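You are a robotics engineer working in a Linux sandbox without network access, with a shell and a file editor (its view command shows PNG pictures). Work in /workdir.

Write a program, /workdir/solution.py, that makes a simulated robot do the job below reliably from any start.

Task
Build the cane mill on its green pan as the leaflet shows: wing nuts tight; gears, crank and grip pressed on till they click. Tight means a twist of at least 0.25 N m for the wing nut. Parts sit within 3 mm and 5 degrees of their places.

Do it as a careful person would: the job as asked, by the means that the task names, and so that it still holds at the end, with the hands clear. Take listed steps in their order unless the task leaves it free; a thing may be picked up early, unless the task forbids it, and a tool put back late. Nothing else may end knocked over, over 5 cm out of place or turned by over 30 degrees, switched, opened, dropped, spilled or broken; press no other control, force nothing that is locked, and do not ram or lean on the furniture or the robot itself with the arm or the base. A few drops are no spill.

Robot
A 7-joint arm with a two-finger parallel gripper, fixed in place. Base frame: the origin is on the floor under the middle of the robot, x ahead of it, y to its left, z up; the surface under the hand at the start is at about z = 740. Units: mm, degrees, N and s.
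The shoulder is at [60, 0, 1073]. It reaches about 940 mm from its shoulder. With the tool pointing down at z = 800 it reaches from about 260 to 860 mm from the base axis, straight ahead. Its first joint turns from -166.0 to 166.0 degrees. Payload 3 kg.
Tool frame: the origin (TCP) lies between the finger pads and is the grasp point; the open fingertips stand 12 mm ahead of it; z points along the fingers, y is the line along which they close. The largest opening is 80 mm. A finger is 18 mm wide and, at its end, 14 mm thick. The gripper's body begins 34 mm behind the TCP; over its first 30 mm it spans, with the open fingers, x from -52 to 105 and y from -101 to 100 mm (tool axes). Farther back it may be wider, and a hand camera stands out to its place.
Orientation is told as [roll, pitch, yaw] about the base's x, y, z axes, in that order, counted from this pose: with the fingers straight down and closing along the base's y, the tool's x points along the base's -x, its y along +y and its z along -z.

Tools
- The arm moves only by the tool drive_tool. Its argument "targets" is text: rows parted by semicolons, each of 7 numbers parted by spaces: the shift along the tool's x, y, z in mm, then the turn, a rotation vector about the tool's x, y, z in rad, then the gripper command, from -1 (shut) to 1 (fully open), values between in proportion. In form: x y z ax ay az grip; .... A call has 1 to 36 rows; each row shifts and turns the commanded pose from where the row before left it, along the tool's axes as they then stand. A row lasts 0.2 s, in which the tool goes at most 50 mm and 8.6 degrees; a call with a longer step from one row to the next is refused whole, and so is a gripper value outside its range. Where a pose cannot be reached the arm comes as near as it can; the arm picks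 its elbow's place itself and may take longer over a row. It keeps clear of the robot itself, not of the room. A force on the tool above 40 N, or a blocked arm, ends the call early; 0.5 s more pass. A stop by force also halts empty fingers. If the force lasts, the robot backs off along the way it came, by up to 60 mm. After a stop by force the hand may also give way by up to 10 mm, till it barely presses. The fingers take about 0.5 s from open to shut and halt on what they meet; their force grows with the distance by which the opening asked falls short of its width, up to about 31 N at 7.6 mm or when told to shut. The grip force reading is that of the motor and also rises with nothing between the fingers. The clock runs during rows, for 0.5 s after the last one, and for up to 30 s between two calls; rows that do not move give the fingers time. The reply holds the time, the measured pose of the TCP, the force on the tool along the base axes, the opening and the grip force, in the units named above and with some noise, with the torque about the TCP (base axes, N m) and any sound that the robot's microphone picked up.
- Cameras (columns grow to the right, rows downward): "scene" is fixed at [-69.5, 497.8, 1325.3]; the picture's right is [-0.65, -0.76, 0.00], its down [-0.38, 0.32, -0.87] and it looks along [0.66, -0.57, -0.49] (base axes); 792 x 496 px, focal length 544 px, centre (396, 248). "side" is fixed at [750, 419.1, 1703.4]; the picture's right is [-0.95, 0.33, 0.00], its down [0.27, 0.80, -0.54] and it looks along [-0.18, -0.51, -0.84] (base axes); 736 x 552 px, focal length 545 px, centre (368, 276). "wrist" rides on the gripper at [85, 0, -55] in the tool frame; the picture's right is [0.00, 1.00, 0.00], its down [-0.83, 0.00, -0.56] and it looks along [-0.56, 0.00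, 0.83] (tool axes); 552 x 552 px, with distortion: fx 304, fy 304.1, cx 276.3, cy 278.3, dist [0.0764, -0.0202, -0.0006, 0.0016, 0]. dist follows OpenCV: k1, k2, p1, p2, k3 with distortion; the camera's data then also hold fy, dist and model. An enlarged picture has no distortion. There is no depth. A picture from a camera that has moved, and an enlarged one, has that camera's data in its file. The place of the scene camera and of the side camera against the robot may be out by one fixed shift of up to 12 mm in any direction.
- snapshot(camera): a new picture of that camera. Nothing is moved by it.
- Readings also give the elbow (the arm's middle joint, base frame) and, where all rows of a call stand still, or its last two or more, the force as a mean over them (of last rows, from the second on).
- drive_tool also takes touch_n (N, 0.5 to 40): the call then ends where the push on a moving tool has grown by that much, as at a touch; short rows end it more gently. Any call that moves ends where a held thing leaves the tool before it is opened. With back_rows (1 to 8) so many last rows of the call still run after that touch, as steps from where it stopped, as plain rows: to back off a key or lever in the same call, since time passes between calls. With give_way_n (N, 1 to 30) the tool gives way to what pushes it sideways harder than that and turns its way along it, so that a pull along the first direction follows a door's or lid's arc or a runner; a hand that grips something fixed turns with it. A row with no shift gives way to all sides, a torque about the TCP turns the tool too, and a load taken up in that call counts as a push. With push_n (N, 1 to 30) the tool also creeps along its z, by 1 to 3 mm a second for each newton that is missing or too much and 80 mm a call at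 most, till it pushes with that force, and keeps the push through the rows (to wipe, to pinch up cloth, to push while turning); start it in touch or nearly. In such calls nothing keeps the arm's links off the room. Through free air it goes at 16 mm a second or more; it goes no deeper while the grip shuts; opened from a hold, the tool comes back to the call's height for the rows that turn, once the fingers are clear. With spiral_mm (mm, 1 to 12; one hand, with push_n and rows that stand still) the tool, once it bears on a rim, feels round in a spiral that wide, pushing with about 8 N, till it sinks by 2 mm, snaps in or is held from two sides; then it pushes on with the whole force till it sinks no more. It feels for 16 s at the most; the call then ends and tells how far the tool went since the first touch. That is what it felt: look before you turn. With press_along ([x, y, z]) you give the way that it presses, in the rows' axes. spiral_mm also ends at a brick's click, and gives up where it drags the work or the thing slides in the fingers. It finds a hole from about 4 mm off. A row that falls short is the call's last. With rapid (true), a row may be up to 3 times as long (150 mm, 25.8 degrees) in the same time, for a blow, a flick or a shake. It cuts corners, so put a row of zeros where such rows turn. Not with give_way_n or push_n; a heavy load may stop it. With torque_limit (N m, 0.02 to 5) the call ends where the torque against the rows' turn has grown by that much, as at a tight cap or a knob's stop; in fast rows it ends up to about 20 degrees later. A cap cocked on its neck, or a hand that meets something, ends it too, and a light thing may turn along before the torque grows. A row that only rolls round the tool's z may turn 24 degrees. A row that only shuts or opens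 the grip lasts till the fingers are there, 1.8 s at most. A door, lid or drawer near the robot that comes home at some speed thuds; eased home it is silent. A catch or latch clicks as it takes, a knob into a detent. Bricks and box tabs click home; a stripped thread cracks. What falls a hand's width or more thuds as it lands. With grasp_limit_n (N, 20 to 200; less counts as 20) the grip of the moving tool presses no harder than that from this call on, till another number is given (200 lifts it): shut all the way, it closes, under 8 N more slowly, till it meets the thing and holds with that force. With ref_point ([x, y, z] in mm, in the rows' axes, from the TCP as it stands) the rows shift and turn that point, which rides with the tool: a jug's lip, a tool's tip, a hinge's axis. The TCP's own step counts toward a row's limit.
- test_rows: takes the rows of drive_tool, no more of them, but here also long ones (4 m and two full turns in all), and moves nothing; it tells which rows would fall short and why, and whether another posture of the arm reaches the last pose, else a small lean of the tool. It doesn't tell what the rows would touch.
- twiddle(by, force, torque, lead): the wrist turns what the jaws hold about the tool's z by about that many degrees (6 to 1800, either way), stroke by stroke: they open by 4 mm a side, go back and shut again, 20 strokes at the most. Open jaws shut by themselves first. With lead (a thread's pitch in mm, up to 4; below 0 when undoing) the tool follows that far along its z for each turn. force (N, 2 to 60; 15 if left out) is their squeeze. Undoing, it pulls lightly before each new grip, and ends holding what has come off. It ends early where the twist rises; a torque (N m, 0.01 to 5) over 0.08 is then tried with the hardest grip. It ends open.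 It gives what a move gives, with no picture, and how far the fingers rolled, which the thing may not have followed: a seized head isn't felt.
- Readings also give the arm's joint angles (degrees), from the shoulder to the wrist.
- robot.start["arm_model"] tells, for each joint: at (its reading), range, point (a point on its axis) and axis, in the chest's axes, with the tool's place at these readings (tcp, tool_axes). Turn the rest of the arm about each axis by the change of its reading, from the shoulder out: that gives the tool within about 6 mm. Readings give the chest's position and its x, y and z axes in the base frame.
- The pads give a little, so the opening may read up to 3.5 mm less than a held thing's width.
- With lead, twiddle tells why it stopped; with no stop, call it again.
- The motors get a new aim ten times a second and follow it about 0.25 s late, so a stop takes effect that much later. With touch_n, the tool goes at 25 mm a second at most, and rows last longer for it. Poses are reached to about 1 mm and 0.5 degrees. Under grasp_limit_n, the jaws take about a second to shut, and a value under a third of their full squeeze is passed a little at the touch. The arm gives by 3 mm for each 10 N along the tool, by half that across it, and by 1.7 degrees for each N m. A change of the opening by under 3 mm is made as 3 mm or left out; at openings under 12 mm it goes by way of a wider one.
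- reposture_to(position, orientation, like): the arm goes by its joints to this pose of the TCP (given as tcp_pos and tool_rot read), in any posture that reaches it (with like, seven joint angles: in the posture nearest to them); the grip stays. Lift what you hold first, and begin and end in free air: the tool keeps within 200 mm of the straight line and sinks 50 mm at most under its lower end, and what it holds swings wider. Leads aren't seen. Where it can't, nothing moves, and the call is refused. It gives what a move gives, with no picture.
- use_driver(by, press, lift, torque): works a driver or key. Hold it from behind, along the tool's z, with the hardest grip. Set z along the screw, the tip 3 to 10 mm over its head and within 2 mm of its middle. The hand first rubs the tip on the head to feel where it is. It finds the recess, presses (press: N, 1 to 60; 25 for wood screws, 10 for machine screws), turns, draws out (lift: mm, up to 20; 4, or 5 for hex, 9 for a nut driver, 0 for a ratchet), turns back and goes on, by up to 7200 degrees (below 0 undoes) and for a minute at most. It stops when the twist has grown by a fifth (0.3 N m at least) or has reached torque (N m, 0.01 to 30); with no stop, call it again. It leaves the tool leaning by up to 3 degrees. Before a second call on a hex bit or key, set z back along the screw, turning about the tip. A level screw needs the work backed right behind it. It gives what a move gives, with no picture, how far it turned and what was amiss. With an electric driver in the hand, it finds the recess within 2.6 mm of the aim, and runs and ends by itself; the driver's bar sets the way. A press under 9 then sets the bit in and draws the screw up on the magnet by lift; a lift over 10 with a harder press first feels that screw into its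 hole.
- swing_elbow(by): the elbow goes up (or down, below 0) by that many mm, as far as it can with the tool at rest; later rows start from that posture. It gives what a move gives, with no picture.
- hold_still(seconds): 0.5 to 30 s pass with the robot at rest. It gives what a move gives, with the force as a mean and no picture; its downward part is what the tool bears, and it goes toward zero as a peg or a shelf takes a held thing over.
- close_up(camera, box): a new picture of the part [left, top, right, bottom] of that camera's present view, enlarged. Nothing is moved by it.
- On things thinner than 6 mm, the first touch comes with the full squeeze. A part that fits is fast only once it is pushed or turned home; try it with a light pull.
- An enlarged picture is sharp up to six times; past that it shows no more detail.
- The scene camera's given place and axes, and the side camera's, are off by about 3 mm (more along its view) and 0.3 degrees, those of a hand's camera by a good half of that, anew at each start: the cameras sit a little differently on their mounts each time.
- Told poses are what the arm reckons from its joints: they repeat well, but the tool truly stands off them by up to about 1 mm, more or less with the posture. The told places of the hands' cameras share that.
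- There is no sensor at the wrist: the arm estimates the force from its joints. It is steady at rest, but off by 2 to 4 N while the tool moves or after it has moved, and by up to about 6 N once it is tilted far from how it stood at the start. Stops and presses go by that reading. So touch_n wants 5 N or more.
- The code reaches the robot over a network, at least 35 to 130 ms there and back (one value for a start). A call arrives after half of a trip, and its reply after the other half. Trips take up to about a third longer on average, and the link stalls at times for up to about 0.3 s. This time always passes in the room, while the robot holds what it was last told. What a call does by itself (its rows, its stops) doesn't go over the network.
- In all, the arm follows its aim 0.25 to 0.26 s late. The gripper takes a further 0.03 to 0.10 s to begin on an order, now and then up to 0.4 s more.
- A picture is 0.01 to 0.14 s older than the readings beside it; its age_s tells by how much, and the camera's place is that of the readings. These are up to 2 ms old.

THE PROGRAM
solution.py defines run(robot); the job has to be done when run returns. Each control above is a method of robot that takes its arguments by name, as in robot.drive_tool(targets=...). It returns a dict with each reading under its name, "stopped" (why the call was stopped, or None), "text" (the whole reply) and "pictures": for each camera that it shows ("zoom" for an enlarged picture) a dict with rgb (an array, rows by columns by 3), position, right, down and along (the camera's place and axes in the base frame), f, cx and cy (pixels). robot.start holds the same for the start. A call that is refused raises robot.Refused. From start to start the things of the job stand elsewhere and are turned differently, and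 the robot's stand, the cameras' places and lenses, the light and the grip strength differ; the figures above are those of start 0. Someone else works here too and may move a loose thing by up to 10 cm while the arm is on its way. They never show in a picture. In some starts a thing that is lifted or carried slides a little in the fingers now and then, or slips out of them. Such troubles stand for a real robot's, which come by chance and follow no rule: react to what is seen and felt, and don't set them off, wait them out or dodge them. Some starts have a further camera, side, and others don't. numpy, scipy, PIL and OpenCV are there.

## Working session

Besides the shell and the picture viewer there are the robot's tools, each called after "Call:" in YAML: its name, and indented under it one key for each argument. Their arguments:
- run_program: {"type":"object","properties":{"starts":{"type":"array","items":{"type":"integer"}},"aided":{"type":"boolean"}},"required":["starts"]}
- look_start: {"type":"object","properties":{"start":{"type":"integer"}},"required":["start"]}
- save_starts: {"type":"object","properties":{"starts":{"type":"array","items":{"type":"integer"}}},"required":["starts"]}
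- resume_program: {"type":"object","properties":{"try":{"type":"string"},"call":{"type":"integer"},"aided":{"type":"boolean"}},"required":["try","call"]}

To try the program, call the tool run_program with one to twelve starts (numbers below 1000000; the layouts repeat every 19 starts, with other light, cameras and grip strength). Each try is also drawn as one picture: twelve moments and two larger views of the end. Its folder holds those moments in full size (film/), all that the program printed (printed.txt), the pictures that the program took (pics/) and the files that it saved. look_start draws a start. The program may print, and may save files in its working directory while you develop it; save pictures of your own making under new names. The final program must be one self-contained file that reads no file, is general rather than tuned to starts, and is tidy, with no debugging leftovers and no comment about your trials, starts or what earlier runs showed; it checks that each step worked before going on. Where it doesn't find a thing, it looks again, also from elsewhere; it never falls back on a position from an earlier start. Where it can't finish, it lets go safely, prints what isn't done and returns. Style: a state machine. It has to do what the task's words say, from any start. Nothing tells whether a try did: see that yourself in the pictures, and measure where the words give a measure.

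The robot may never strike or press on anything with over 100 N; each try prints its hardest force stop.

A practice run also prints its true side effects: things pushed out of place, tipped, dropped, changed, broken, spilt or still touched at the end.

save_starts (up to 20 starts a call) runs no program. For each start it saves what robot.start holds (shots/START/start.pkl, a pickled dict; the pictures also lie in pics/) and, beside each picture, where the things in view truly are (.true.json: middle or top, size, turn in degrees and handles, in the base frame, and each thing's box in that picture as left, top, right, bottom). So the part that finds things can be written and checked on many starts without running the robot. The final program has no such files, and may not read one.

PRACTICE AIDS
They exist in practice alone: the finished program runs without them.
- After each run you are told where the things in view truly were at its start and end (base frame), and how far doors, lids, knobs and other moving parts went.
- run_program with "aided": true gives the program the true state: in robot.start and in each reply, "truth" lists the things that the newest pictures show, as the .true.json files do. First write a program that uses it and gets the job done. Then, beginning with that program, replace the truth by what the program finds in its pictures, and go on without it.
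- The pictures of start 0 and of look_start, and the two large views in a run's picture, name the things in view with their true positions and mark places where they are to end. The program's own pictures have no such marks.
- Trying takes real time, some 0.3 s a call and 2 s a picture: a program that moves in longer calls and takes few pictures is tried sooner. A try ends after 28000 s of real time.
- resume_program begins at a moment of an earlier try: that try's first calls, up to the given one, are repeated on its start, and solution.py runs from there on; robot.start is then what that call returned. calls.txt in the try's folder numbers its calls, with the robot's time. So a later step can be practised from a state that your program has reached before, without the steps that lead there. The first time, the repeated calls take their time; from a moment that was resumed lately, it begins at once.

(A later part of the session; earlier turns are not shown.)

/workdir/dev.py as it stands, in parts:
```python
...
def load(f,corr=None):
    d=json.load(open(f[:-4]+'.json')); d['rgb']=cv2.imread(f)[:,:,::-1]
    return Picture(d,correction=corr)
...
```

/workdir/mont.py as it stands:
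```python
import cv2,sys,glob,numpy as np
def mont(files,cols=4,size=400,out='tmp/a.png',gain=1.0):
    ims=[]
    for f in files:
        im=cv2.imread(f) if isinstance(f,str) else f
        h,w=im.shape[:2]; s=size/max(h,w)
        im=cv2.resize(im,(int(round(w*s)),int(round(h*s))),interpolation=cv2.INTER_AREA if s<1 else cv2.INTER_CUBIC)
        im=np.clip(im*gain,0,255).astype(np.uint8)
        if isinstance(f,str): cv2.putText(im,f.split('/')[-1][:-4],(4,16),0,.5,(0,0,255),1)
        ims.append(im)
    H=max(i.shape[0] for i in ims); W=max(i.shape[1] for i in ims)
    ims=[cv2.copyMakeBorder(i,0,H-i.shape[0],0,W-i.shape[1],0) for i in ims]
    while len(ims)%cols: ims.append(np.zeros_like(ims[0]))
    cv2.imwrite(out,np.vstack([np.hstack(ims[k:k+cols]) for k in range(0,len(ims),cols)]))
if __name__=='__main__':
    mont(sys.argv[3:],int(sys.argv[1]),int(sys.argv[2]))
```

Call:
run_program:
  starts: [0,1,2,3,4,6,7,8,9]
  aided: true

```text
start 0: the program ran to its end; ended at 14 s after 25 calls; force stops 0; side effects: none; picture: runs/008_start0/film.png
truly, at the start (base frame, mm): side roller middle [791.0, 204.0, 810.0], turned -142.0 degrees; side roller middle [760.0, -29.0, 810.0], turned -33.0 degrees; drive roller middle [717.0, 63.0, 822.0], turned 119.0 degrees; spacer sleeve middle [606.0, 293.0, 796.0], turned -78.0 degrees; spacer sleeve middle [622.0, 215.0, 796.0], turned -78.0 degrees; mill bridge middle [701.0, -474.0, 750.0], turned -97.0 degrees; juice strainer middle [443.0, 120.0, 756.0], turned -113.0 degrees; wing nut middle [404.0, 269.0, 751.0], turned -48.0 degrees; wing nut middle [464.0, -109.0, 751.0], turned -134.0 degrees; brass gear middle [420.0, -386.0, 754.0], turned -168.0 degrees; steel gear middle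 [412.0, -490.0, 752.0], turned 95.0 degrees; steel gear middle [558.0, -641.0, 752.0], turned -70.0 degrees; mill crank middle [480.0, -239.0, 752.0], turned 108.0 degrees; crank grip middle [596.0, -458.0, 754.0], turned -101.0 degrees; peg board middle [614.0, 254.0, 754.0], turned -78.0 degrees
truly, at the end (base frame, mm): side roller middle [791.0, 204.0, 810.0], turned -142.0 degrees; side roller middle [760.0, -29.0, 810.0], turned -33.0 degrees; drive roller middle [717.0, 63.0, 822.0], turned 119.0 degrees; spacer sleeve middle [606.0, 293.0, 796.0], turned -78.0 degrees; spacer sleeve middle [622.0, 215.0, 796.0], turned -78.0 degrees; mill bridge middle [701.0, -474.0, 750.0], turned -97.0 degrees; juice strainer middle [443.0, 120.0, 756.0], turned -113.0 degrees; wing nut middle [404.0, 269.0, 751.0], turned -48.0 degrees; wing nut middle [464.0, -109.0, 751.0], turned -134.0 degrees; brass gear middle [420.0, -386.0, 754.0], turned -168.0 degrees; steel gear middle [412.0, -490.0, 752.0], turned 95.0 degrees; steel gear middle [558.0, -641.0, 752.0], turned -70.0 degrees; mill crank middle [480.0, -239.0, 752.0], turned 108.0 degrees; crank grip middle [596.0, -458.0, 754.0], turned -101.0 degrees
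-64 [0.01131376] True 3.6
-32 [0.00642682] True 5.7
0 [6.42371312e-07] True 8.5
32 [0.00642545] True 11.3
64 [0.01131149] True 13.9

start 1: the program ran to its end; ended at 14 s after 26 calls; force stops 0; side effects: none; picture: runs/008_start1/film.png
truly, at the start (base frame, mm): side roller middle [573.0, 569.0, 810.0], turned -25.0 degrees; side roller middle [734.0, 491.0, 810.0], turned -81.0 degrees; drive roller middle [353.0, 357.0, 822.0], turned 14.0 degrees; spacer sleeve middle [528.0, 474.0, 796.0], turned -89.0 degrees; spacer sleeve middle [529.0, 394.0, 796.0], turned -89.0 degrees; mill bridge middle [715.0, -315.0, 750.0], turned -88.0 degrees; juice strainer middle [402.0, 171.0, 756.0], turned 153.0 degrees; wing nut middle [740.0, 354.0, 751.0], turned -128.0 degrees; wing nut middle [696.0, 11.0, 751.0], turned 135.0 degrees; brass gear middle [526.0, -302.0, 754.0], turned -124.0 degrees; steel gear middle [350.0, -222.0, 752.0], turned -138.0 degrees; steel gear middle [626.0, -466.0, 752.0], turned -117.0 degrees; mill crank middle [341.0, -75.0, 752.0], turned 57.0 degrees; crank grip middle [718.0, -88.0, 754.0], turned 96.0 degrees
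truly, at the end (base frame, mm): side roller middle [573.0, 569.0, 810.0], turned -25.0 degrees; side roller middle [734.0, 491.0, 810.0], turned -81.0 degrees; drive roller middle [353.0, 357.0, 822.0], turned 14.0 degrees; spacer sleeve middle [528.0, 474.0, 796.0], turned -89.0 degrees; spacer sleeve middle [529.0, 394.0, 796.0], turned -89.0 degrees; mill bridge middle [715.0, -315.0, 750.0], turned -88.0 degrees; juice strainer middle [402.0, 171.0, 756.0], turned 153.0 degrees; wing nut middle [740.0, 354.0, 751.0], turned -128.0 degrees; wing nut middle [696.0, 11.0, 751.0], turned 135.0 degrees; brass gear middle [526.0, -302.0, 754.0], turned -124.0 degrees; steel gear middle [350.0, -222.0, 752.0], turned -138.0 degrees; steel gear middle [626.0, -466.0, 752.0], turned -117.0 degrees; mill crank middle [341.0, -75.0, 752.0], turned 57.0 degrees; crank grip middle [718.0, -88.0, 754.0], turned 96.0 degrees
-64 [0.01136177] True 2.8
-32 [0.00647591] True 4.7
0 [4.19886675e-05] True 7.2
32 [0.00639877] True 10.1
64 [0.01130146] True 13.9

start 2: the program ran to its end; ended at 16 s after 26 calls; force stops 0; side effects: none; picture: runs/008_start2/film.png
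truly, at the start (base frame, mm): side roller middle [575.0, 561.0, 810.0], turned -66.0 degrees; side roller middle [757.0, 240.0, 767.0], turned -93.0 degrees; drive roller middle [796.0, 302.0, 822.0], turned 164.0 degrees; spacer sleeve middle [562.0, 425.0, 796.0], turned -90.0 degrees; spacer sleeve middle [562.0, 345.0, 796.0], turned -90.0 degrees; mill bridge middle [651.0, -479.0, 750.0], turned 62.0 degrees; juice strainer middle [448.0, 428.0, 756.0], turned 46.0 degrees; wing nut middle [691.0, 129.0, 751.0], turned 3.0 degrees; wing nut middle [730.0, 78.0, 751.0], turned -133.0 degrees; brass gear middle [447.0, -222.0, 754.0], turned 90.0 degrees; steel gear middle [356.0, -414.0, 752.0], turned 147.0 degrees; steel gear middle [386.0, -35.0, 752.0], turned -129.0 degrees; mill crank middle [707.0, -61.0, 752.0], turned 68.0 degrees; crank grip middle [636.0, -192.0, 754.0], turned -106.0 degrees
truly, at the end (base frame, mm): side roller middle [575.0, 561.0, 810.0], turned -66.0 degrees; side roller middle [757.0, 240.0, 767.0], turned -93.0 degrees; drive roller middle [796.0, 302.0, 822.0], turned 164.0 degrees; spacer sleeve middle [562.0, 425.0, 796.0], turned -90.0 degrees; spacer sleeve middle [562.0, 345.0, 796.0], turned -90.0 degrees; mill bridge middle [651.0, -479.0, 750.0], turned 62.0 degrees; juice strainer middle [448.0, 428.0, 756.0], turned 46.0 degrees; wing nut middle [691.0, 129.0, 751.0], turned 3.0 degrees; wing nut middle [730.0, 78.0, 751.0], turned -133.0 degrees; brass gear middle [447.0, -222.0, 754.0], turned 90.0 degrees; steel gear middle [356.0, -414.0, 752.0], turned 147.0 degrees; steel gear middle [386.0, -35.0, 752.0], turned -129.0 degrees; mill crank middle [707.0, -61.0, 752.0], turned 68.0 degrees; crank grip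 middle [636.0, -192.0, 754.0], turned -106.0 degrees
-64 [0.01129674] True 5.5
-32 [0.00639611] True 7.2
0 [4.43737817e-05] True 9.6
32 [0.00647892] True 12.2
64 [0.01136657] True 15.5

start 3: the program ran to its end; ended at 15 s after 25 calls; force stops 0; side effects: none; picture: runs/008_start3/film.png
truly, at the start (base frame, mm): side roller middle [536.0, 558.0, 810.0], turned 119.0 degrees; side roller middle [822.0, 397.0, 810.0], turned 133.0 degrees; drive roller middle [785.0, 94.0, 822.0], turned -59.0 degrees; spacer sleeve middle [617.0, 461.0, 796.0], turned -100.0 degrees; spacer sleeve middle [602.0, 382.0, 796.0], turned -100.0 degrees; mill bridge middle [701.0, -282.0, 750.0], turned -94.0 degrees; juice strainer middle [470.0, 258.0, 756.0], turned -143.0 degrees; wing nut middle [400.0, 202.0, 751.0], turned -141.0 degrees; wing nut middle [528.0, 419.0, 751.0], turned 108.0 degrees; brass gear middle [469.0, -416.0, 754.0], turned 171.0 degrees; steel gear middle [502.0, -137.0, 752.0], turned -14.0 degrees; steel gear middle [463.0, 6.0, 752.0], turned 18.0 degrees; mill crank middle [812.0, -310.0, 752.0], turned 72.0 degrees; crank grip middle [393.0, -286.0, 754.0], turned -81.0 degrees
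truly, at the end (base frame, mm): side roller middle [536.0, 558.0, 810.0], turned 119.0 degrees; side roller middle [822.0, 397.0, 810.0], turned 133.0 degrees; drive roller middle [785.0, 94.0, 822.0], turned -59.0 degrees; spacer sleeve middle [617.0, 461.0, 796.0], turned -100.0 degrees; spacer sleeve middle [602.0, 382.0, 796.0], turned -100.0 degrees; mill bridge middle [701.0, -282.0, 750.0], turned -94.0 degrees; juice strainer middle [470.0, 258.0, 756.0], turned -143.0 degrees; wing nut middle [400.0, 202.0, 751.0], turned -141.0 degrees; wing nut middle [528.0, 419.0, 751.0], turned 108.0 degrees; brass gear middle [469.0, -416.0, 754.0], turned 171.0 degrees; steel gear middle [502.0, -137.0, 752.0], turned -14.0 degrees; steel gear middle [463.0, 6.0, 752.0], turned 18.0 degrees; mill crank middle [812.0, -310.0, 752.0], turned 72.0 degrees; crank grip middle [393.0, -286.0, 754.0], turned -81.0 degrees
-64 [0.01135891] True 4.2
-32 [0.0064622] True 6.1
0 [2.50800793e-05] True 8.9
32 [0.00641205] True 11.2
64 [0.01130348] True 14.6

start 4: the program ran to its end; ended at 16 s after 24 calls; force stops 0; side effects: none; picture: runs/008_start4/film.png
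truly, at the start (base frame, mm): side roller middle [556.0, 314.0, 810.0], turned 91.0 degrees; side roller middle [444.0, 128.0, 810.0], turned 146.0 degrees; drive roller middle [758.0, 226.0, 822.0], turned -47.0 degrees; spacer sleeve middle [610.0, 527.0, 796.0], turned -91.0 degrees; spacer sleeve middle [609.0, 447.0, 796.0], turned -91.0 degrees; mill bridge middle [685.0, -242.0, 750.0], turned -85.0 degrees; juice strainer middle [409.0, 295.0, 756.0], turned 20.0 degrees; wing nut middle [563.0, 627.0, 751.0], turned 146.0 degrees; wing nut middle [726.0, 122.0, 751.0], turned 166.0 degrees; brass gear middle [594.0, -321.0, 754.0], turned 174.0 degrees; steel gear middle [777.0, 34.0, 752.0], turned 24.0 degrees; steel gear middle [482.0, -14.0, 752.0], turned -66.0 degrees; mill crank middle [582.0, -170.0, 761.0], turned -106.0 degrees; crank grip middle [470.0, -132.0, 754.0], turned 78.0 degrees
truly, at the end (base frame, mm): side roller middle [556.0, 314.0, 810.0], turned 91.0 degrees; side roller middle [444.0, 128.0, 810.0], turned 146.0 degrees; drive roller middle [758.0, 226.0, 822.0], turned -47.0 degrees; spacer sleeve middle [610.0, 527.0, 796.0], turned -91.0 degrees; spacer sleeve middle [609.0, 447.0, 796.0], turned -91.0 degrees; mill bridge middle [685.0, -242.0, 750.0], turned -85.0 degrees; juice strainer middle [409.0, 295.0, 756.0], turned 20.0 degrees; wing nut middle [563.0, 627.0, 751.0], turned 146.0 degrees; wing nut middle [726.0, 122.0, 751.0], turned 166.0 degrees; brass gear middle [594.0, -321.0, 754.0], turned 174.0 degrees; steel gear middle [777.0, 34.0, 752.0], turned 24.0 degrees; steel gear middle [482.0, -14.0, 752.0], turned -66.0 degrees; mill crank middle [582.0, -170.0, 761.0], turned -106.0 degrees; crank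 grip middle [470.0, -132.0, 754.0], turned 78.0 degrees
-64 [0.01127763] True 3.5
-32 [0.00639331] True 6.3
0 [3.22272488e-05] True 9.2
32 [0.00645812] True 12.3
64 [0.01134572] True 15.3

start 6: the program ran to its end; ended at 15 s after 25 calls; force stops 0; side effects: none; picture: runs/008_start6/film.png
truly, at the start (base frame, mm): side roller middle [429.0, 312.0, 810.0], turned 85.0 degrees; side roller middle [757.0, 131.0, 810.0], turned -13.0 degrees; drive roller middle [756.0, 215.0, 822.0], turned 103.0 degrees; spacer sleeve middle [558.0, 394.0, 796.0], turned -107.0 degrees; spacer sleeve middle [534.0, 318.0, 796.0], turned -107.0 degrees; mill bridge middle [827.0, -321.0, 750.0], turned -74.0 degrees; juice strainer middle [698.0, 562.0, 756.0], turned -126.0 degrees; wing nut middle [436.0, 383.0, 751.0], turned -45.0 degrees; wing nut middle [599.0, 575.0, 751.0], turned 130.0 degrees; brass gear middle [622.0, -439.0, 754.0], turned 59.0 degrees; steel gear middle [380.0, -283.0, 752.0], turned 142.0 degrees; steel gear middle [539.0, -259.0, 752.0], turned -148.0 degrees; mill crank middle [519.0, -128.0, 752.0], turned 116.0 degrees; crank grip middle [440.0, -180.0, 754.0], turned 13.0 degrees; peg board middle [546.0, 356.0, 754.0], turned -107.0 degrees
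truly, at the end (base frame, mm): side roller middle [429.0, 312.0, 810.0], turned 85.0 degrees; side roller middle [757.0, 131.0, 810.0], turned -13.0 degrees; drive roller middle [756.0, 215.0, 822.0], turned 103.0 degrees; spacer sleeve middle [558.0, 394.0, 796.0], turned -107.0 degrees; spacer sleeve middle [534.0, 318.0, 796.0], turned -107.0 degrees; mill bridge middle [827.0, -321.0, 750.0], turned -74.0 degrees; juice strainer middle [698.0, 562.0, 756.0], turned -126.0 degrees; wing nut middle [436.0, 383.0, 751.0], turned -45.0 degrees; wing nut middle [599.0, 575.0, 751.0], turned 130.0 degrees; brass gear middle [622.0, -439.0, 754.0], turned 59.0 degrees; steel gear middle [380.0, -283.0, 752.0], turned 142.0 degrees; steel gear middle [539.0, -259.0, 752.0], turned -148.0 degrees; mill crank middle [519.0, -128.0, 752.0], turned 116.0 degrees; crank grip middle [440.0, -180.0, 754.0], turned 13.0 degrees
-64 [0.01131765] True 3.9
-32 [0.00643288] True 6.5
0 [1.29615342e-06] True 9.0
32 [0.0064414] True 11.0
64 [0.01134494] True 14.6

start 7: the program ran to its end; ended at 14 s after 26 calls; force stops 0; side effects: none; picture: runs/008_start7/film.png
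truly, at the start (base frame, mm): side roller middle [478.0, 389.0, 810.0], turned -116.0 degrees; side roller middle [724.0, -4.0, 810.0], turned -9.0 degrees; drive roller middle [714.0, 124.0, 822.0], turned 14.0 degrees; spacer sleeve middle [572.0, 333.0, 796.0], turned -93.0 degrees; spacer sleeve middle [567.0, 253.0, 796.0], turned -93.0 degrees; mill bridge middle [697.0, -429.0, 750.0], turned 113.0 degrees; juice strainer middle [843.0, 339.0, 756.0], turned 124.0 degrees; wing nut middle [364.0, 96.0, 751.0], turned 173.0 degrees; wing nut middle [376.0, 37.0, 751.0], turned 72.0 degrees; brass gear middle [327.0, -312.0, 754.0], turned 151.0 degrees; steel gear middle [376.0, -66.0, 752.0], turned -40.0 degrees; steel gear middle [358.0, -196.0, 752.0], turned 22.0 degrees; mill crank middle [706.0, -177.0, 752.0], turned 39.0 degrees; crank grip middle [506.0, -474.0, 754.0], turned 5.0 degrees; peg board middle [569.0, 293.0, 754.0], turned -93.0 degrees
truly, at the end (base frame, mm): side roller middle [478.0, 389.0, 810.0], turned -116.0 degrees; side roller middle [724.0, -4.0, 810.0], turned -9.0 degrees; drive roller middle [714.0, 124.0, 822.0], turned 14.0 degrees; spacer sleeve middle [572.0, 333.0, 796.0], turned -93.0 degrees; spacer sleeve middle [567.0, 253.0, 796.0], turned -93.0 degrees; mill bridge middle [697.0, -429.0, 750.0], turned 113.0 degrees; juice strainer middle [843.0, 339.0, 756.0], turned 124.0 degrees; wing nut middle [364.0, 96.0, 751.0], turned 173.0 degrees; wing nut middle [376.0, 37.0, 751.0], turned 72.0 degrees; brass gear middle [327.0, -312.0, 754.0], turned 151.0 degrees; steel gear middle [376.0, -66.0, 752.0], turned -40.0 degrees; steel gear middle [358.0, -196.0, 752.0], turned 22.0 degrees; mill crank middle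 [706.0, -177.0, 752.0], turned 39.0 degrees; crank grip middle [506.0, -474.0, 754.0], turned 5.0 degrees
-64 [0.01127638] True 3.5
-32 [0.00640981] True 5.4
0 [1.92836201e-06] True 7.9
32 [0.0064204] True 10.9
64 [0.01131068] True 13.7

start 8: the program ran to its end; ended at 14 s after 26 calls; force stops 0; side effects: none; picture: runs/008_start8/film.png
truly, at the start (base frame, mm): side roller middle [481.0, 407.0, 810.0], turned 62.0 degrees; side roller middle [802.0, 323.0, 810.0], turned -121.0 degrees; drive roller middle [703.0, 479.0, 822.0], turned -120.0 degrees; spacer sleeve middle [560.0, 424.0, 796.0], turned -90.0 degrees; spacer sleeve middle [561.0, 344.0, 796.0], turned -90.0 degrees; mill bridge middle [616.0, -360.0, 750.0], turned 102.0 degrees; juice strainer middle [718.0, 125.0, 756.0], turned 38.0 degrees; wing nut middle [481.0, 249.0, 751.0], turned -129.0 degrees; wing nut middle [332.0, 224.0, 751.0], turned -127.0 degrees; brass gear middle [339.0, -444.0, 754.0], turned -28.0 degrees; steel gear middle [444.0, -193.0, 752.0], turned -8.0 degrees; steel gear middle [484.0, -296.0, 752.0], turned -177.0 degrees; mill crank middle [349.0, -16.0, 752.0], turned 118.0 degrees; crank grip middle [719.0, -368.0, 754.0], turned -113.0 degrees; peg board middle [560.0, 384.0, 754.0], turned -90.0 degrees; roller rack middle [645.0, 330.0, 749.0], turned -90.0 degrees
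truly, at the end (base frame, mm): side roller middle [481.0, 407.0, 810.0], turned 62.0 degrees; side roller middle [802.0, 323.0, 810.0], turned -121.0 degrees; drive roller middle [703.0, 479.0, 822.0], turned -120.0 degrees; spacer sleeve middle [560.0, 424.0, 796.0], turned -90.0 degrees; spacer sleeve middle [561.0, 344.0, 796.0], turned -90.0 degrees; mill bridge middle [616.0, -360.0, 750.0], turned 102.0 degrees; juice strainer middle [718.0, 125.0, 756.0], turned 38.0 degrees; wing nut middle [481.0, 249.0, 751.0], turned -129.0 degrees; wing nut middle [332.0, 224.0, 751.0], turned -127.0 degrees; brass gear middle [339.0, -444.0, 754.0], turned -28.0 degrees; steel gear middle [444.0, -193.0, 752.0], turned -8.0 degrees; steel gear middle [484.0, -296.0, 752.0], turned -177.0 degrees; mill crank middle [349.0, -16.0, 752.0], turned 118.0 degrees; crank grip middle [719.0, -368.0, 754.0], turned -113.0 degrees
-64 [0.01133687] True 4.0
-32 [0.00645136] True 6.3
0 [2.7856207e-05] True 8.7
32 [0.00639999] True 11.4
64 [0.01128673] True 14.3

start 9: the program ran to its end; ended at 17 s after 26 calls; force stops 0; side effects: none; picture: runs/008_start9/film.png
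truly, at the start (base frame, mm): side roller middle [757.0, 461.0, 767.0], turned -83.0 degrees; side roller middle [727.0, 81.0, 810.0], turned -57.0 degrees; drive roller middle [766.0, 329.0, 822.0], turned -7.0 degrees; spacer sleeve middle [536.0, 394.0, 796.0], turned -98.0 degrees; spacer sleeve middle [525.0, 315.0, 796.0], turned -98.0 degrees; mill bridge middle [643.0, -384.0, 750.0], turned -88.0 degrees; juice strainer middle [327.0, 90.0, 756.0], turned 18.0 degrees; wing nut middle [357.0, 342.0, 751.0], turned -140.0 degrees; wing nut middle [436.0, 291.0, 751.0], turned -153.0 degrees; brass gear middle [426.0, -274.0, 754.0], turned 85.0 degrees; steel gear middle [696.0, -97.0, 752.0], turned 100.0 degrees; steel gear middle [400.0, -389.0, 752.0], turned 64.0 degrees; mill crank middle [286.0, -115.0, 752.0], turned -108.0 degrees; crank grip middle [761.0, -297.0, 754.0], turned -168.0 degrees; peg board middle [530.0, 355.0, 754.0], turned -98.0 degrees; roller rack middle [635.0, 367.0, 749.0], turned -87.0 degrees
truly, at the end (base frame, mm): side roller middle [757.0, 461.0, 767.0], turned -83.0 degrees; side roller middle [727.0, 81.0, 810.0], turned -57.0 degrees; drive roller middle [766.0, 329.0, 822.0], turned -7.0 degrees; spacer sleeve middle [536.0, 394.0, 796.0], turned -98.0 degrees; spacer sleeve middle [525.0, 315.0, 796.0], turned -98.0 degrees; mill bridge middle [643.0, -384.0, 750.0], turned -88.0 degrees; juice strainer middle [327.0, 90.0, 756.0], turned 18.0 degrees; wing nut middle [357.0, 342.0, 751.0], turned -140.0 degrees; wing nut middle [436.0, 291.0, 751.0], turned -153.0 degrees; brass gear middle [426.0, -274.0, 754.0], turned 85.0 degrees; steel gear middle [696.0, -97.0, 752.0], turned 100.0 degrees; steel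 gear middle [400.0, -389.0, 752.0], turned 64.0 degrees; mill crank middle [286.0, -115.0, 752.0], turned -108.0 degrees; crank grip middle [761.0, -297.0, 754.0], turned -168.0 degrees
-64 [0.01131438] True 4.4
-32 [0.00642946] True 7.1
0 [5.38201414e-06] True 10.3
32 [0.00642287] True 12.7
64 [0.01131081] True 17.1
```

Call:
run_program:
  starts: [10,11,12,13,14,15,16,17,18]
  aided: true

```text
start 10: the program ran to its end; ended at 14 s after 25 calls; force stops 0; side effects: none; picture: runs/009_start10/film.png
truly, at the start (base frame, mm): side roller middle [817.0, 267.0, 810.0], turned 162.0 degrees; side roller middle [847.0, 404.0, 767.0], turned 92.0 degrees; drive roller middle [800.0, 13.0, 822.0], turned -107.0 degrees; spacer sleeve middle [541.0, 414.0, 796.0], turned -67.0 degrees; spacer sleeve middle [572.0, 340.0, 796.0], turned -67.0 degrees; mill bridge middle [754.0, -339.0, 750.0], turned -87.0 degrees; juice strainer middle [780.0, 181.0, 756.0], turned -86.0 degrees; wing nut middle [656.0, 264.0, 751.0], turned 4.0 degrees; wing nut middle [805.0, 103.0, 751.0], turned 52.0 degrees; brass gear middle [483.0, -288.0, 754.0], turned -105.0 degrees; steel gear middle [596.0, -412.0, 752.0], turned -94.0 degrees; steel gear middle [872.0, -339.0, 752.0], turned 77.0 degrees; mill crank middle [464.0, 10.0, 752.0], turned -165.0 degrees; crank grip middle [833.0, -122.0, 754.0], turned -43.0 degrees
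truly, at the end (base frame, mm): side roller middle [817.0, 267.0, 810.0], turned 162.0 degrees; side roller middle [847.0, 404.0, 767.0], turned 92.0 degrees; drive roller middle [800.0, 13.0, 822.0], turned -107.0 degrees; spacer sleeve middle [541.0, 414.0, 796.0], turned -67.0 degrees; spacer sleeve middle [572.0, 340.0, 796.0], turned -67.0 degrees; mill bridge middle [754.0, -339.0, 750.0], turned -87.0 degrees; juice strainer middle [780.0, 181.0, 756.0], turned -86.0 degrees; wing nut middle [656.0, 264.0, 751.0], turned 4.0 degrees; wing nut middle [805.0, 103.0, 751.0], turned 52.0 degrees; brass gear middle [483.0, -288.0, 754.0], turned -105.0 degrees; steel gear middle [596.0, -412.0, 752.0], turned -94.0 degrees; steel gear middle [872.0, -339.0, 752.0], turned 77.0 degrees; mill crank middle [464.0, 10.0, 752.0], turned -165.0 degrees; crank grip middle [833.0, -122.0, 754.0], turned -43.0 degrees
-64 [0.01126521] True 2.9
-32 [0.00638384] True 5.3
0 [2.47031173e-05] True 7.6
32 [0.00642387] True 11.1
64 [0.01128316] True 14.3

start 11: the program ran to its end; ended at 14 s after 24 calls; force stops 0; side effects: none; picture: runs/009_start11/film.png
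truly, at the start (base frame, mm): side roller middle [548.0, 320.0, 810.0], turned 111.0 degrees; side roller middle [898.0, 317.0, 810.0], turned -171.0 degrees; drive roller middle [532.0, -32.0, 822.0], turned 85.0 degrees; spacer sleeve middle [725.0, 346.0, 796.0], turned -94.0 degrees; spacer sleeve middle [719.0, 266.0, 796.0], turned -94.0 degrees; mill bridge middle [829.0, -430.0, 750.0], turned 87.0 degrees; juice strainer middle [580.0, 204.0, 756.0], turned -6.0 degrees; wing nut middle [634.0, 186.0, 751.0], turned -97.0 degrees; wing nut middle [563.0, 98.0, 751.0], turned -117.0 degrees; brass gear middle [506.0, -134.0, 754.0], turned -178.0 degrees; steel gear middle [699.0, -322.0, 752.0], turned -165.0 degrees; steel gear middle [513.0, -460.0, 752.0], turned 139.0 degrees; mill crank middle [868.0, -106.0, 752.0], turned 71.0 degrees; crank grip middle [620.0, -488.0, 754.0], turned -101.0 degrees
truly, at the end (base frame, mm): side roller middle [548.0, 320.0, 810.0], turned 111.0 degrees; side roller middle [898.0, 317.0, 810.0], turned -171.0 degrees; drive roller middle [532.0, -32.0, 822.0], turned 85.0 degrees; spacer sleeve middle [725.0, 346.0, 796.0], turned -94.0 degrees; spacer sleeve middle [719.0, 266.0, 796.0], turned -94.0 degrees; mill bridge middle [829.0, -430.0, 750.0], turned 87.0 degrees; juice strainer middle [580.0, 204.0, 756.0], turned -6.0 degrees; wing nut middle [634.0, 186.0, 751.0], turned -97.0 degrees; wing nut middle [563.0, 98.0, 751.0], turned -117.0 degrees; brass gear middle [506.0, -134.0, 754.0], turned -178.0 degrees; steel gear middle [699.0, -322.0, 752.0], turned -165.0 degrees; steel gear middle [513.0, -460.0, 752.0], turned 139.0 degrees; mill crank middle [868.0, -106.0, 752.0], turned 71.0 degrees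; crank grip middle [620.0, -488.0, 754.0], turned -101.0 degrees
-64 [0.01131016] True 2.8
-32 [0.00641785] True 4.9
0 [1.86227002e-05] True 7.8
32 [0.00645575] True 10.3
64 [0.01135166] True 13.4

start 12: the program ran to its end; ended at 15 s after 25 calls; force stops 0; side effects: none; picture: runs/009_start12/film.png
truly, at the start (base frame, mm): side roller middle [889.0, 325.0, 810.0], turned -139.0 degrees; side roller middle [574.0, 154.0, 768.0], turned -63.0 degrees; drive roller middle [777.0, -96.0, 822.0], turned 48.0 degrees; spacer sleeve middle [520.0, 259.0, 796.0], turned -66.0 degrees; spacer sleeve middle [548.0, 206.0, 800.0], turned -79.0 degrees; mill bridge middle [489.0, -424.0, 750.0], turned -99.0 degrees; juice strainer middle [772.0, 65.0, 756.0], turned -36.0 degrees; wing nut middle [632.0, 260.0, 751.0], turned 99.0 degrees; wing nut middle [499.0, 388.0, 751.0], turned 175.0 degrees; brass gear middle [753.0, -536.0, 754.0], turned -29.0 degrees; steel gear middle [687.0, -373.0, 752.0], turned 174.0 degrees; steel gear middle [393.0, -100.0, 752.0], turned 176.0 degrees; mill crank middle [741.0, -268.0, 752.0], turned 25.0 degrees; crank grip middle [627.0, -547.0, 754.0], turned 151.0 degrees
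truly, at the end (base frame, mm): side roller middle [889.0, 325.0, 810.0], turned -139.0 degrees; side roller middle [574.0, 154.0, 768.0], turned -63.0 degrees; drive roller middle [777.0, -96.0, 822.0], turned 48.0 degrees; spacer sleeve middle [520.0, 259.0, 796.0], turned -66.0 degrees; spacer sleeve middle [548.0, 206.0, 800.0], turned -79.0 degrees; mill bridge middle [489.0, -424.0, 750.0], turned -99.0 degrees; juice strainer middle [772.0, 65.0, 756.0], turned -36.0 degrees; wing nut middle [632.0, 260.0, 751.0], turned 99.0 degrees; wing nut middle [499.0, 388.0, 751.0], turned 175.0 degrees; brass gear middle [753.0, -536.0, 754.0], turned -29.0 degrees; steel gear middle [687.0, -373.0, 752.0], turned 174.0 degrees; steel gear middle [393.0, -100.0, 752.0], turned 176.0 degrees; mill crank middle [741.0, -268.0, 752.0], turned 25.0 degrees; crank grip middle [627.0, -547.0, 754.0], turned 151.0 degrees
-64 [0.01133846] True 3.3
-32 [0.00645899] True 5.4
0 [4.53184872e-05] True 8.4
32 [0.00637039] True 11.1
64 [0.01124731] True 14.5

start 13: the program ran to its end; ended at 16 s after 25 calls; force stops 0; side effects: none; picture: runs/009_start13/film.png
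truly, at the start (base frame, mm): side roller middle [817.0, 458.0, 810.0], turned -128.0 degrees; side roller middle [764.0, 403.0, 767.0], turned -90.0 degrees; drive roller middle [367.0, 283.0, 822.0], turned 29.0 degrees; spacer sleeve middle [469.0, 442.0, 796.0], turned -108.0 degrees; spacer sleeve middle [444.0, 366.0, 796.0], turned -108.0 degrees; mill bridge middle [615.0, -293.0, 750.0], turned -89.0 degrees; juice strainer middle [391.0, 107.0, 756.0], turned 113.0 degrees; wing nut middle [734.0, 271.0, 751.0], turned 15.0 degrees; wing nut middle [447.0, 534.0, 751.0], turned 148.0 degrees; brass gear middle [713.0, -134.0, 754.0], turned -176.0 degrees; steel gear middle [706.0, 98.0, 752.0], turned 21.0 degrees; steel gear middle [443.0, -224.0, 752.0], turned -32.0 degrees; mill crank middle [545.0, -304.0, 752.0], turned -87.0 degrees; crank grip middle [786.0, -206.0, 754.0], turned -175.0 degrees
truly, at the end (base frame, mm): side roller middle [817.0, 458.0, 810.0], turned -128.0 degrees; side roller middle [764.0, 403.0, 767.0], turned -90.0 degrees; drive roller middle [367.0, 283.0, 822.0], turned 29.0 degrees; spacer sleeve middle [469.0, 442.0, 796.0], turned -108.0 degrees; spacer sleeve middle [444.0, 366.0, 796.0], turned -108.0 degrees; mill bridge middle [615.0, -293.0, 750.0], turned -89.0 degrees; juice strainer middle [391.0, 107.0, 756.0], turned 113.0 degrees; wing nut middle [734.0, 271.0, 751.0], turned 15.0 degrees; wing nut middle [447.0, 534.0, 751.0], turned 148.0 degrees; brass gear middle [713.0, -134.0, 754.0], turned -176.0 degrees; steel gear middle [706.0, 98.0, 752.0], turned 21.0 degrees; steel gear middle [443.0, -224.0, 752.0], turned -32.0 degrees; mill crank middle [545.0, -304.0, 752.0], turned -87.0 degrees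; crank grip middle [786.0, -206.0, 754.0], turned -175.0 degrees
-64 [0.01132048] True 2.6
-32 [0.0064259] True 5.1
0 [1.26817258e-05] True 7.8
32 [0.00644921] True 11.8
64 [0.01134357] True 16.0

start 14: the program ran to its end; ended at 12 s after 25 calls; force stops 0; side effects: none; picture: runs/009_start14/film.png
truly, at the start (base frame, mm): side roller middle [718.0, 429.0, 767.0], turned 175.0 degrees; side roller middle [848.0, 217.0, 810.0], turned 19.0 degrees; drive roller middle [562.0, 126.0, 767.0], turned 82.0 degrees; spacer sleeve middle [554.0, 323.0, 796.0], turned -104.0 degrees; spacer sleeve middle [535.0, 245.0, 796.0], turned -104.0 degrees; mill bridge middle [704.0, -519.0, 750.0], turned -92.0 degrees; juice strainer middle [743.0, -54.0, 756.0], turned -6.0 degrees; wing nut middle [486.0, 16.0, 751.0], turned -79.0 degrees; wing nut middle [472.0, 125.0, 751.0], turned -77.0 degrees; brass gear middle [396.0, -362.0, 754.0], turned -25.0 degrees; steel gear middle [780.0, -136.0, 752.0], turned 99.0 degrees; steel gear middle [566.0, -504.0, 752.0], turned 110.0 degrees; mill crank middle [461.0, -103.0, 752.0], turned -98.0 degrees; crank grip middle [828.0, -439.0, 754.0], turned 89.0 degrees
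truly, at the end (base frame, mm): side roller middle [718.0, 429.0, 767.0], turned 175.0 degrees; side roller middle [848.0, 217.0, 810.0], turned 19.0 degrees; drive roller middle [562.0, 126.0, 767.0], turned 82.0 degrees; spacer sleeve middle [554.0, 323.0, 796.0], turned -104.0 degrees; spacer sleeve middle [535.0, 245.0, 796.0], turned -104.0 degrees; mill bridge middle [704.0, -519.0, 750.0], turned -92.0 degrees; juice strainer middle [743.0, -54.0, 756.0], turned -6.0 degrees; wing nut middle [486.0, 16.0, 751.0], turned -79.0 degrees; wing nut middle [472.0, 125.0, 751.0], turned -77.0 degrees; brass gear middle [396.0, -362.0, 754.0], turned -25.0 degrees; steel gear middle [780.0, -136.0, 752.0], turned 99.0 degrees; steel gear middle [566.0, -504.0, 752.0], turned 110.0 degrees; mill crank middle [461.0, -103.0, 752.0], turned -98.0 degrees; crank grip middle [828.0, -439.0, 754.0], turned 89.0 degrees
-64 [0.01128105] True 2.7
-32 [0.00640985] True 4.5
0 [6.57188999e-06] True 7.1
32 [0.00639832] True 9.5
64 [0.01126791] True 12.0

start 15: the program ran to its end; ended at 12 s after 26 calls; force stops 0; side effects: none; picture: runs/009_start15/film.png
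truly, at the start (base frame, mm): side roller middle [846.0, 211.0, 810.0], turned -157.0 degrees; side roller middle [729.0, 60.0, 810.0], turned -12.0 degrees; drive roller middle [411.0, 124.0, 822.0], turned -108.0 degrees; spacer sleeve middle [500.0, 275.0, 796.0], turned -84.0 degrees; spacer sleeve middle [509.0, 196.0, 796.0], turned -84.0 degrees; mill bridge middle [716.0, -413.0, 750.0], turned -80.0 degrees; juice strainer middle [348.0, -95.0, 756.0], turned 100.0 degrees; wing nut middle [768.0, 129.0, 751.0], turned -176.0 degrees; wing nut middle [686.0, -25.0, 751.0], turned -112.0 degrees; brass gear middle [405.0, -273.0, 754.0], turned 54.0 degrees; steel gear middle [449.0, -448.0, 752.0], turned -55.0 degrees; steel gear middle [584.0, -492.0, 752.0], turned 149.0 degrees; mill crank middle [589.0, -339.0, 752.0], turned 107.0 degrees; crank grip middle [400.0, -559.0, 754.0], turned 155.0 degrees
truly, at the end (base frame, mm): side roller middle [846.0, 211.0, 810.0], turned -157.0 degrees; side roller middle [729.0, 60.0, 810.0], turned -12.0 degrees; drive roller middle [411.0, 124.0, 822.0], turned -108.0 degrees; spacer sleeve middle [500.0, 275.0, 796.0], turned -84.0 degrees; spacer sleeve middle [509.0, 196.0, 796.0], turned -84.0 degrees; mill bridge middle [716.0, -413.0, 750.0], turned -80.0 degrees; juice strainer middle [348.0, -95.0, 756.0], turned 100.0 degrees; wing nut middle [768.0, 129.0, 751.0], turned -176.0 degrees; wing nut middle [686.0, -25.0, 751.0], turned -112.0 degrees; brass gear middle [405.0, -273.0, 754.0], turned 54.0 degrees; steel gear middle [449.0, -448.0, 752.0], turned -55.0 degrees; steel gear middle [584.0, -492.0, 752.0], turned 149.0 degrees; mill crank middle [589.0, -339.0, 752.0], turned 107.0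 degrees; crank grip middle [400.0, -559.0, 754.0], turned 155.0 degrees
-64 [0.01131835] True 2.3
-32 [0.00643982] True 4.3
0 [1.67658652e-05] True 6.7
32 [0.00641275] True 9.6
64 [0.01130715] True 12.2

start 16: the program ran to its end; ended at 15 s after 24 calls; force stops 0; side effects: none; picture: runs/009_start16/film.png
truly, at the start (base frame, mm): side roller middle [123.0, 685.0, 810.0], turned -62.0 degrees; side roller middle [201.0, 633.0, 810.0], turned 25.0 degrees; drive roller middle [449.0, 732.0, 822.0], turned 81.0 degrees; spacer sleeve middle [187.0, 754.0, 796.0], turned -47.0 degrees; spacer sleeve middle [242.0, 696.0, 796.0], turned -47.0 degrees; mill bridge middle [749.0, 373.0, 750.0], turned -40.0 degrees; juice strainer middle [223.0, 465.0, 756.0], turned 91.0 degrees; wing nut middle [241.0, 550.0, 751.0], turned -150.0 degrees; wing nut middle [60.0, 780.0, 751.0], turned 4.0 degrees; brass gear middle [742.0, 192.0, 754.0], turned 114.0 degrees; steel gear middle [293.0, 397.0, 752.0], turned 87.0 degrees; steel gear middle [600.0, 99.0, 752.0], turned -6.0 degrees; mill crank middle [551.0, 613.0, 752.0], turned 160.0 degrees; crank grip middle [434.0, 215.0, 754.0], turned 5.0 degrees
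truly, at the end (base frame, mm): side roller middle [123.0, 685.0, 810.0], turned -62.0 degrees; side roller middle [201.0, 633.0, 810.0], turned 25.0 degrees; drive roller middle [449.0, 732.0, 822.0], turned 81.0 degrees; spacer sleeve middle [187.0, 754.0, 796.0], turned -47.0 degrees; spacer sleeve middle [242.0, 696.0, 796.0], turned -47.0 degrees; mill bridge middle [749.0, 373.0, 750.0], turned -40.0 degrees; juice strainer middle [223.0, 465.0, 756.0], turned 91.0 degrees; wing nut middle [241.0, 550.0, 751.0], turned -150.0 degrees; wing nut middle [60.0, 780.0, 751.0], turned 4.0 degrees; brass gear middle [742.0, 192.0, 754.0], turned 114.0 degrees; steel gear middle [293.0, 397.0, 752.0], turned 87.0 degrees; steel gear middle [600.0, 99.0, 752.0], turned -6.0 degrees; mill crank middle [551.0, 613.0, 752.0], turned 160.0 degrees; crank grip middle [434.0, 215.0, 754.0], turned 5.0 degrees
-64 [0.0040702] True 3.4
-32 [0.00276529] True 5.8
0 [0.00853942] True 8.8
32 [0.01177503] True 11.6
64 [0.04658453] True 14.7

start 17: the program ran to its end; ended at 14 s after 26 calls; force stops 0; side effects: none; picture: runs/009_start17/film.png
truly, at the start (base frame, mm): side roller middle [874.0, 324.0, 767.0], turned 90.0 degrees; side roller middle [759.0, 301.0, 767.0], turned 54.0 degrees; drive roller middle [355.0, 130.0, 822.0], turned -97.0 degrees; spacer sleeve middle [516.0, 329.0, 796.0], turned -82.0 degrees; spacer sleeve middle [527.0, 250.0, 796.0], turned -82.0 degrees; mill bridge middle [651.0, -435.0, 750.0], turned -48.0 degrees; juice strainer middle [438.0, 349.0, 756.0], turned -64.0 degrees; wing nut middle [504.0, 468.0, 751.0], turned 138.0 degrees; wing nut middle [715.0, 194.0, 751.0], turned -12.0 degrees; brass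 gear middle [473.0, -438.0, 754.0], turned -36.0 degrees; steel gear middle [434.0, 66.0, 752.0], turned -179.0 degrees; steel gear middle [678.0, 77.0, 752.0], turned -116.0 degrees; mill crank middle [393.0, -143.0, 752.0], turned 144.0 degrees; crank grip middle [624.0, -223.0, 754.0], turned -111.0 degrees
truly, at the end (base frame, mm): side roller middle [874.0, 324.0, 767.0], turned 90.0 degrees; side roller middle [759.0, 301.0, 767.0], turned 54.0 degrees; drive roller middle [355.0, 130.0, 822.0], turned -97.0 degrees; spacer sleeve middle [516.0, 329.0, 796.0], turned -82.0 degrees; spacer sleeve middle [527.0, 250.0, 796.0], turned -82.0 degrees; mill bridge middle [651.0, -435.0, 750.0], turned -48.0 degrees; juice strainer middle [438.0, 349.0, 756.0], turned -64.0 degrees; wing nut middle [504.0, 468.0, 751.0], turned 138.0 degrees; wing nut middle [715.0, 194.0, 751.0], turned -12.0 degrees; brass gear middle [473.0, -438.0, 754.0], turned -36.0 degrees; steel gear middle [434.0, 66.0, 752.0], turned -179.0 degrees; steel gear middle [678.0, 77.0, 752.0], turned -116.0 degrees; mill crank middle [393.0, -143.0, 752.0], turned 144.0 degrees; crank grip middle [624.0, -223.0, 754.0], turned -111.0 degrees
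-64 [0.01132908] True 2.2
-32 [0.0064413] True 4.2
0 [1.52772473e-05] True 7.1
32 [0.00641031] True 10.2
64 [0.01129503] True 14.0

start 18: the program ran to its end; ended at 14 s after 26 calls; force stops 0; side effects: none; picture: runs/009_start18/film.png
truly, at the start (base frame, mm): side roller middle [769.0, 212.0, 767.0], turned -72.0 degrees; side roller middle [732.0, 274.0, 810.0], turned -6.0 degrees; drive roller middle [550.0, 31.0, 822.0], turned 28.0 degrees; spacer sleeve middle [553.0, 221.0, 796.0], turned -79.0 degrees; spacer sleeve middle [568.0, 142.0, 796.0], turned -79.0 degrees; mill bridge middle [724.0, -458.0, 750.0], turned -108.0 degrees; juice strainer middle [458.0, 186.0, 756.0], turned 114.0 degrees; wing nut middle [418.0, -248.0, 751.0], turned 146.0 degrees; wing nut middle [409.0, -79.0, 751.0], turned -30.0 degrees; brass gear middle [354.0, -384.0, 754.0], turned 164.0 degrees; steel gear middle [711.0, -196.0, 752.0], turned 92.0 degrees; steel gear middle [499.0, -586.0, 752.0], turned -119.0 degrees; mill crank middle [597.0, -472.0, 752.0], turned 94.0 degrees; crank grip middle [388.0, -601.0, 754.0], turned 31.0 degrees; peg board middle [560.0, 182.0, 754.0], turned -79.0 degrees
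truly, at the end (base frame, mm): side roller middle [769.0, 212.0, 767.0], turned -72.0 degrees; side roller middle [732.0, 274.0, 810.0], turned -6.0 degrees; drive roller middle [550.0, 31.0, 822.0], turned 28.0 degrees; spacer sleeve middle [553.0, 221.0, 796.0], turned -79.0 degrees; spacer sleeve middle [568.0, 142.0, 796.0], turned -79.0 degrees; mill bridge middle [724.0, -458.0, 750.0], turned -108.0 degrees; juice strainer middle [458.0, 186.0, 756.0], turned 114.0 degrees; wing nut middle [418.0, -248.0, 751.0], turned 146.0 degrees; wing nut middle [409.0, -79.0, 751.0], turned -30.0 degrees; brass gear middle [354.0, -384.0, 754.0], turned 164.0 degrees; steel gear middle [711.0, -196.0, 752.0], turned 92.0 degrees; steel gear middle [499.0, -586.0, 752.0], turned -119.0 degrees; mill crank middle [597.0, -472.0, 752.0], turned 94.0 degrees; crank grip middle [388.0, -601.0, 754.0], turned 31.0 degrees
-64 [0.01129197] True 3.5
-32 [0.00638894] True 5.7
0 [4.43650733e-05] True 8.5
32 [0.00646368] True 11.0
64 [0.01133304] True 14.0
```

```bash
cd /workdir; python3 - <<'E'
from dev import *
ims=[]
for f in ('runs/008_start0','runs/009_start12','runs/009_start16'):
    truth,out=pickle.load(open(f+'/out.pkl','rb'))
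    ims+=[o[1]['rgb'][:,:,::-1].copy() for o in out if o[0]=='wide']
    print([ (o[1]['f'],o[1]['cx'],o[1]['cy'],np.round(o[1]['along'],2)) for o in out[:3]])
mont(ims,5,390,gain=1.1)
E
```

```text
[(318.0, 277.2, 277.7, array([ 0.09, -0.19, -0.98])), (1837.0, -328.8, 91.8, array([ 0.09, -0.19, -0.98])), (1878.3, -518.7, -592.0, array([ 0.09, -0.19, -0.98]))]
[(318.0, 277.2, 277.7, array([ 0.09, -0.19, -0.98])), (318.0, 277.2, 277.7, array([ 0.18, -0.11, -0.98])), (777.2, 438.6, 173.4, array([ 0.18, -0.11, -0.98]))]
[(318.0, 277.2, 277.7, array([ 0.2 , -0.07, -0.98])), (318.0, 277.2, 277.7, array([ 0.2 ,  0.05, -0.98])), (955.2, -82.7, -154.4, array([ 0.2 ,  0.05, -0.98]))]
```

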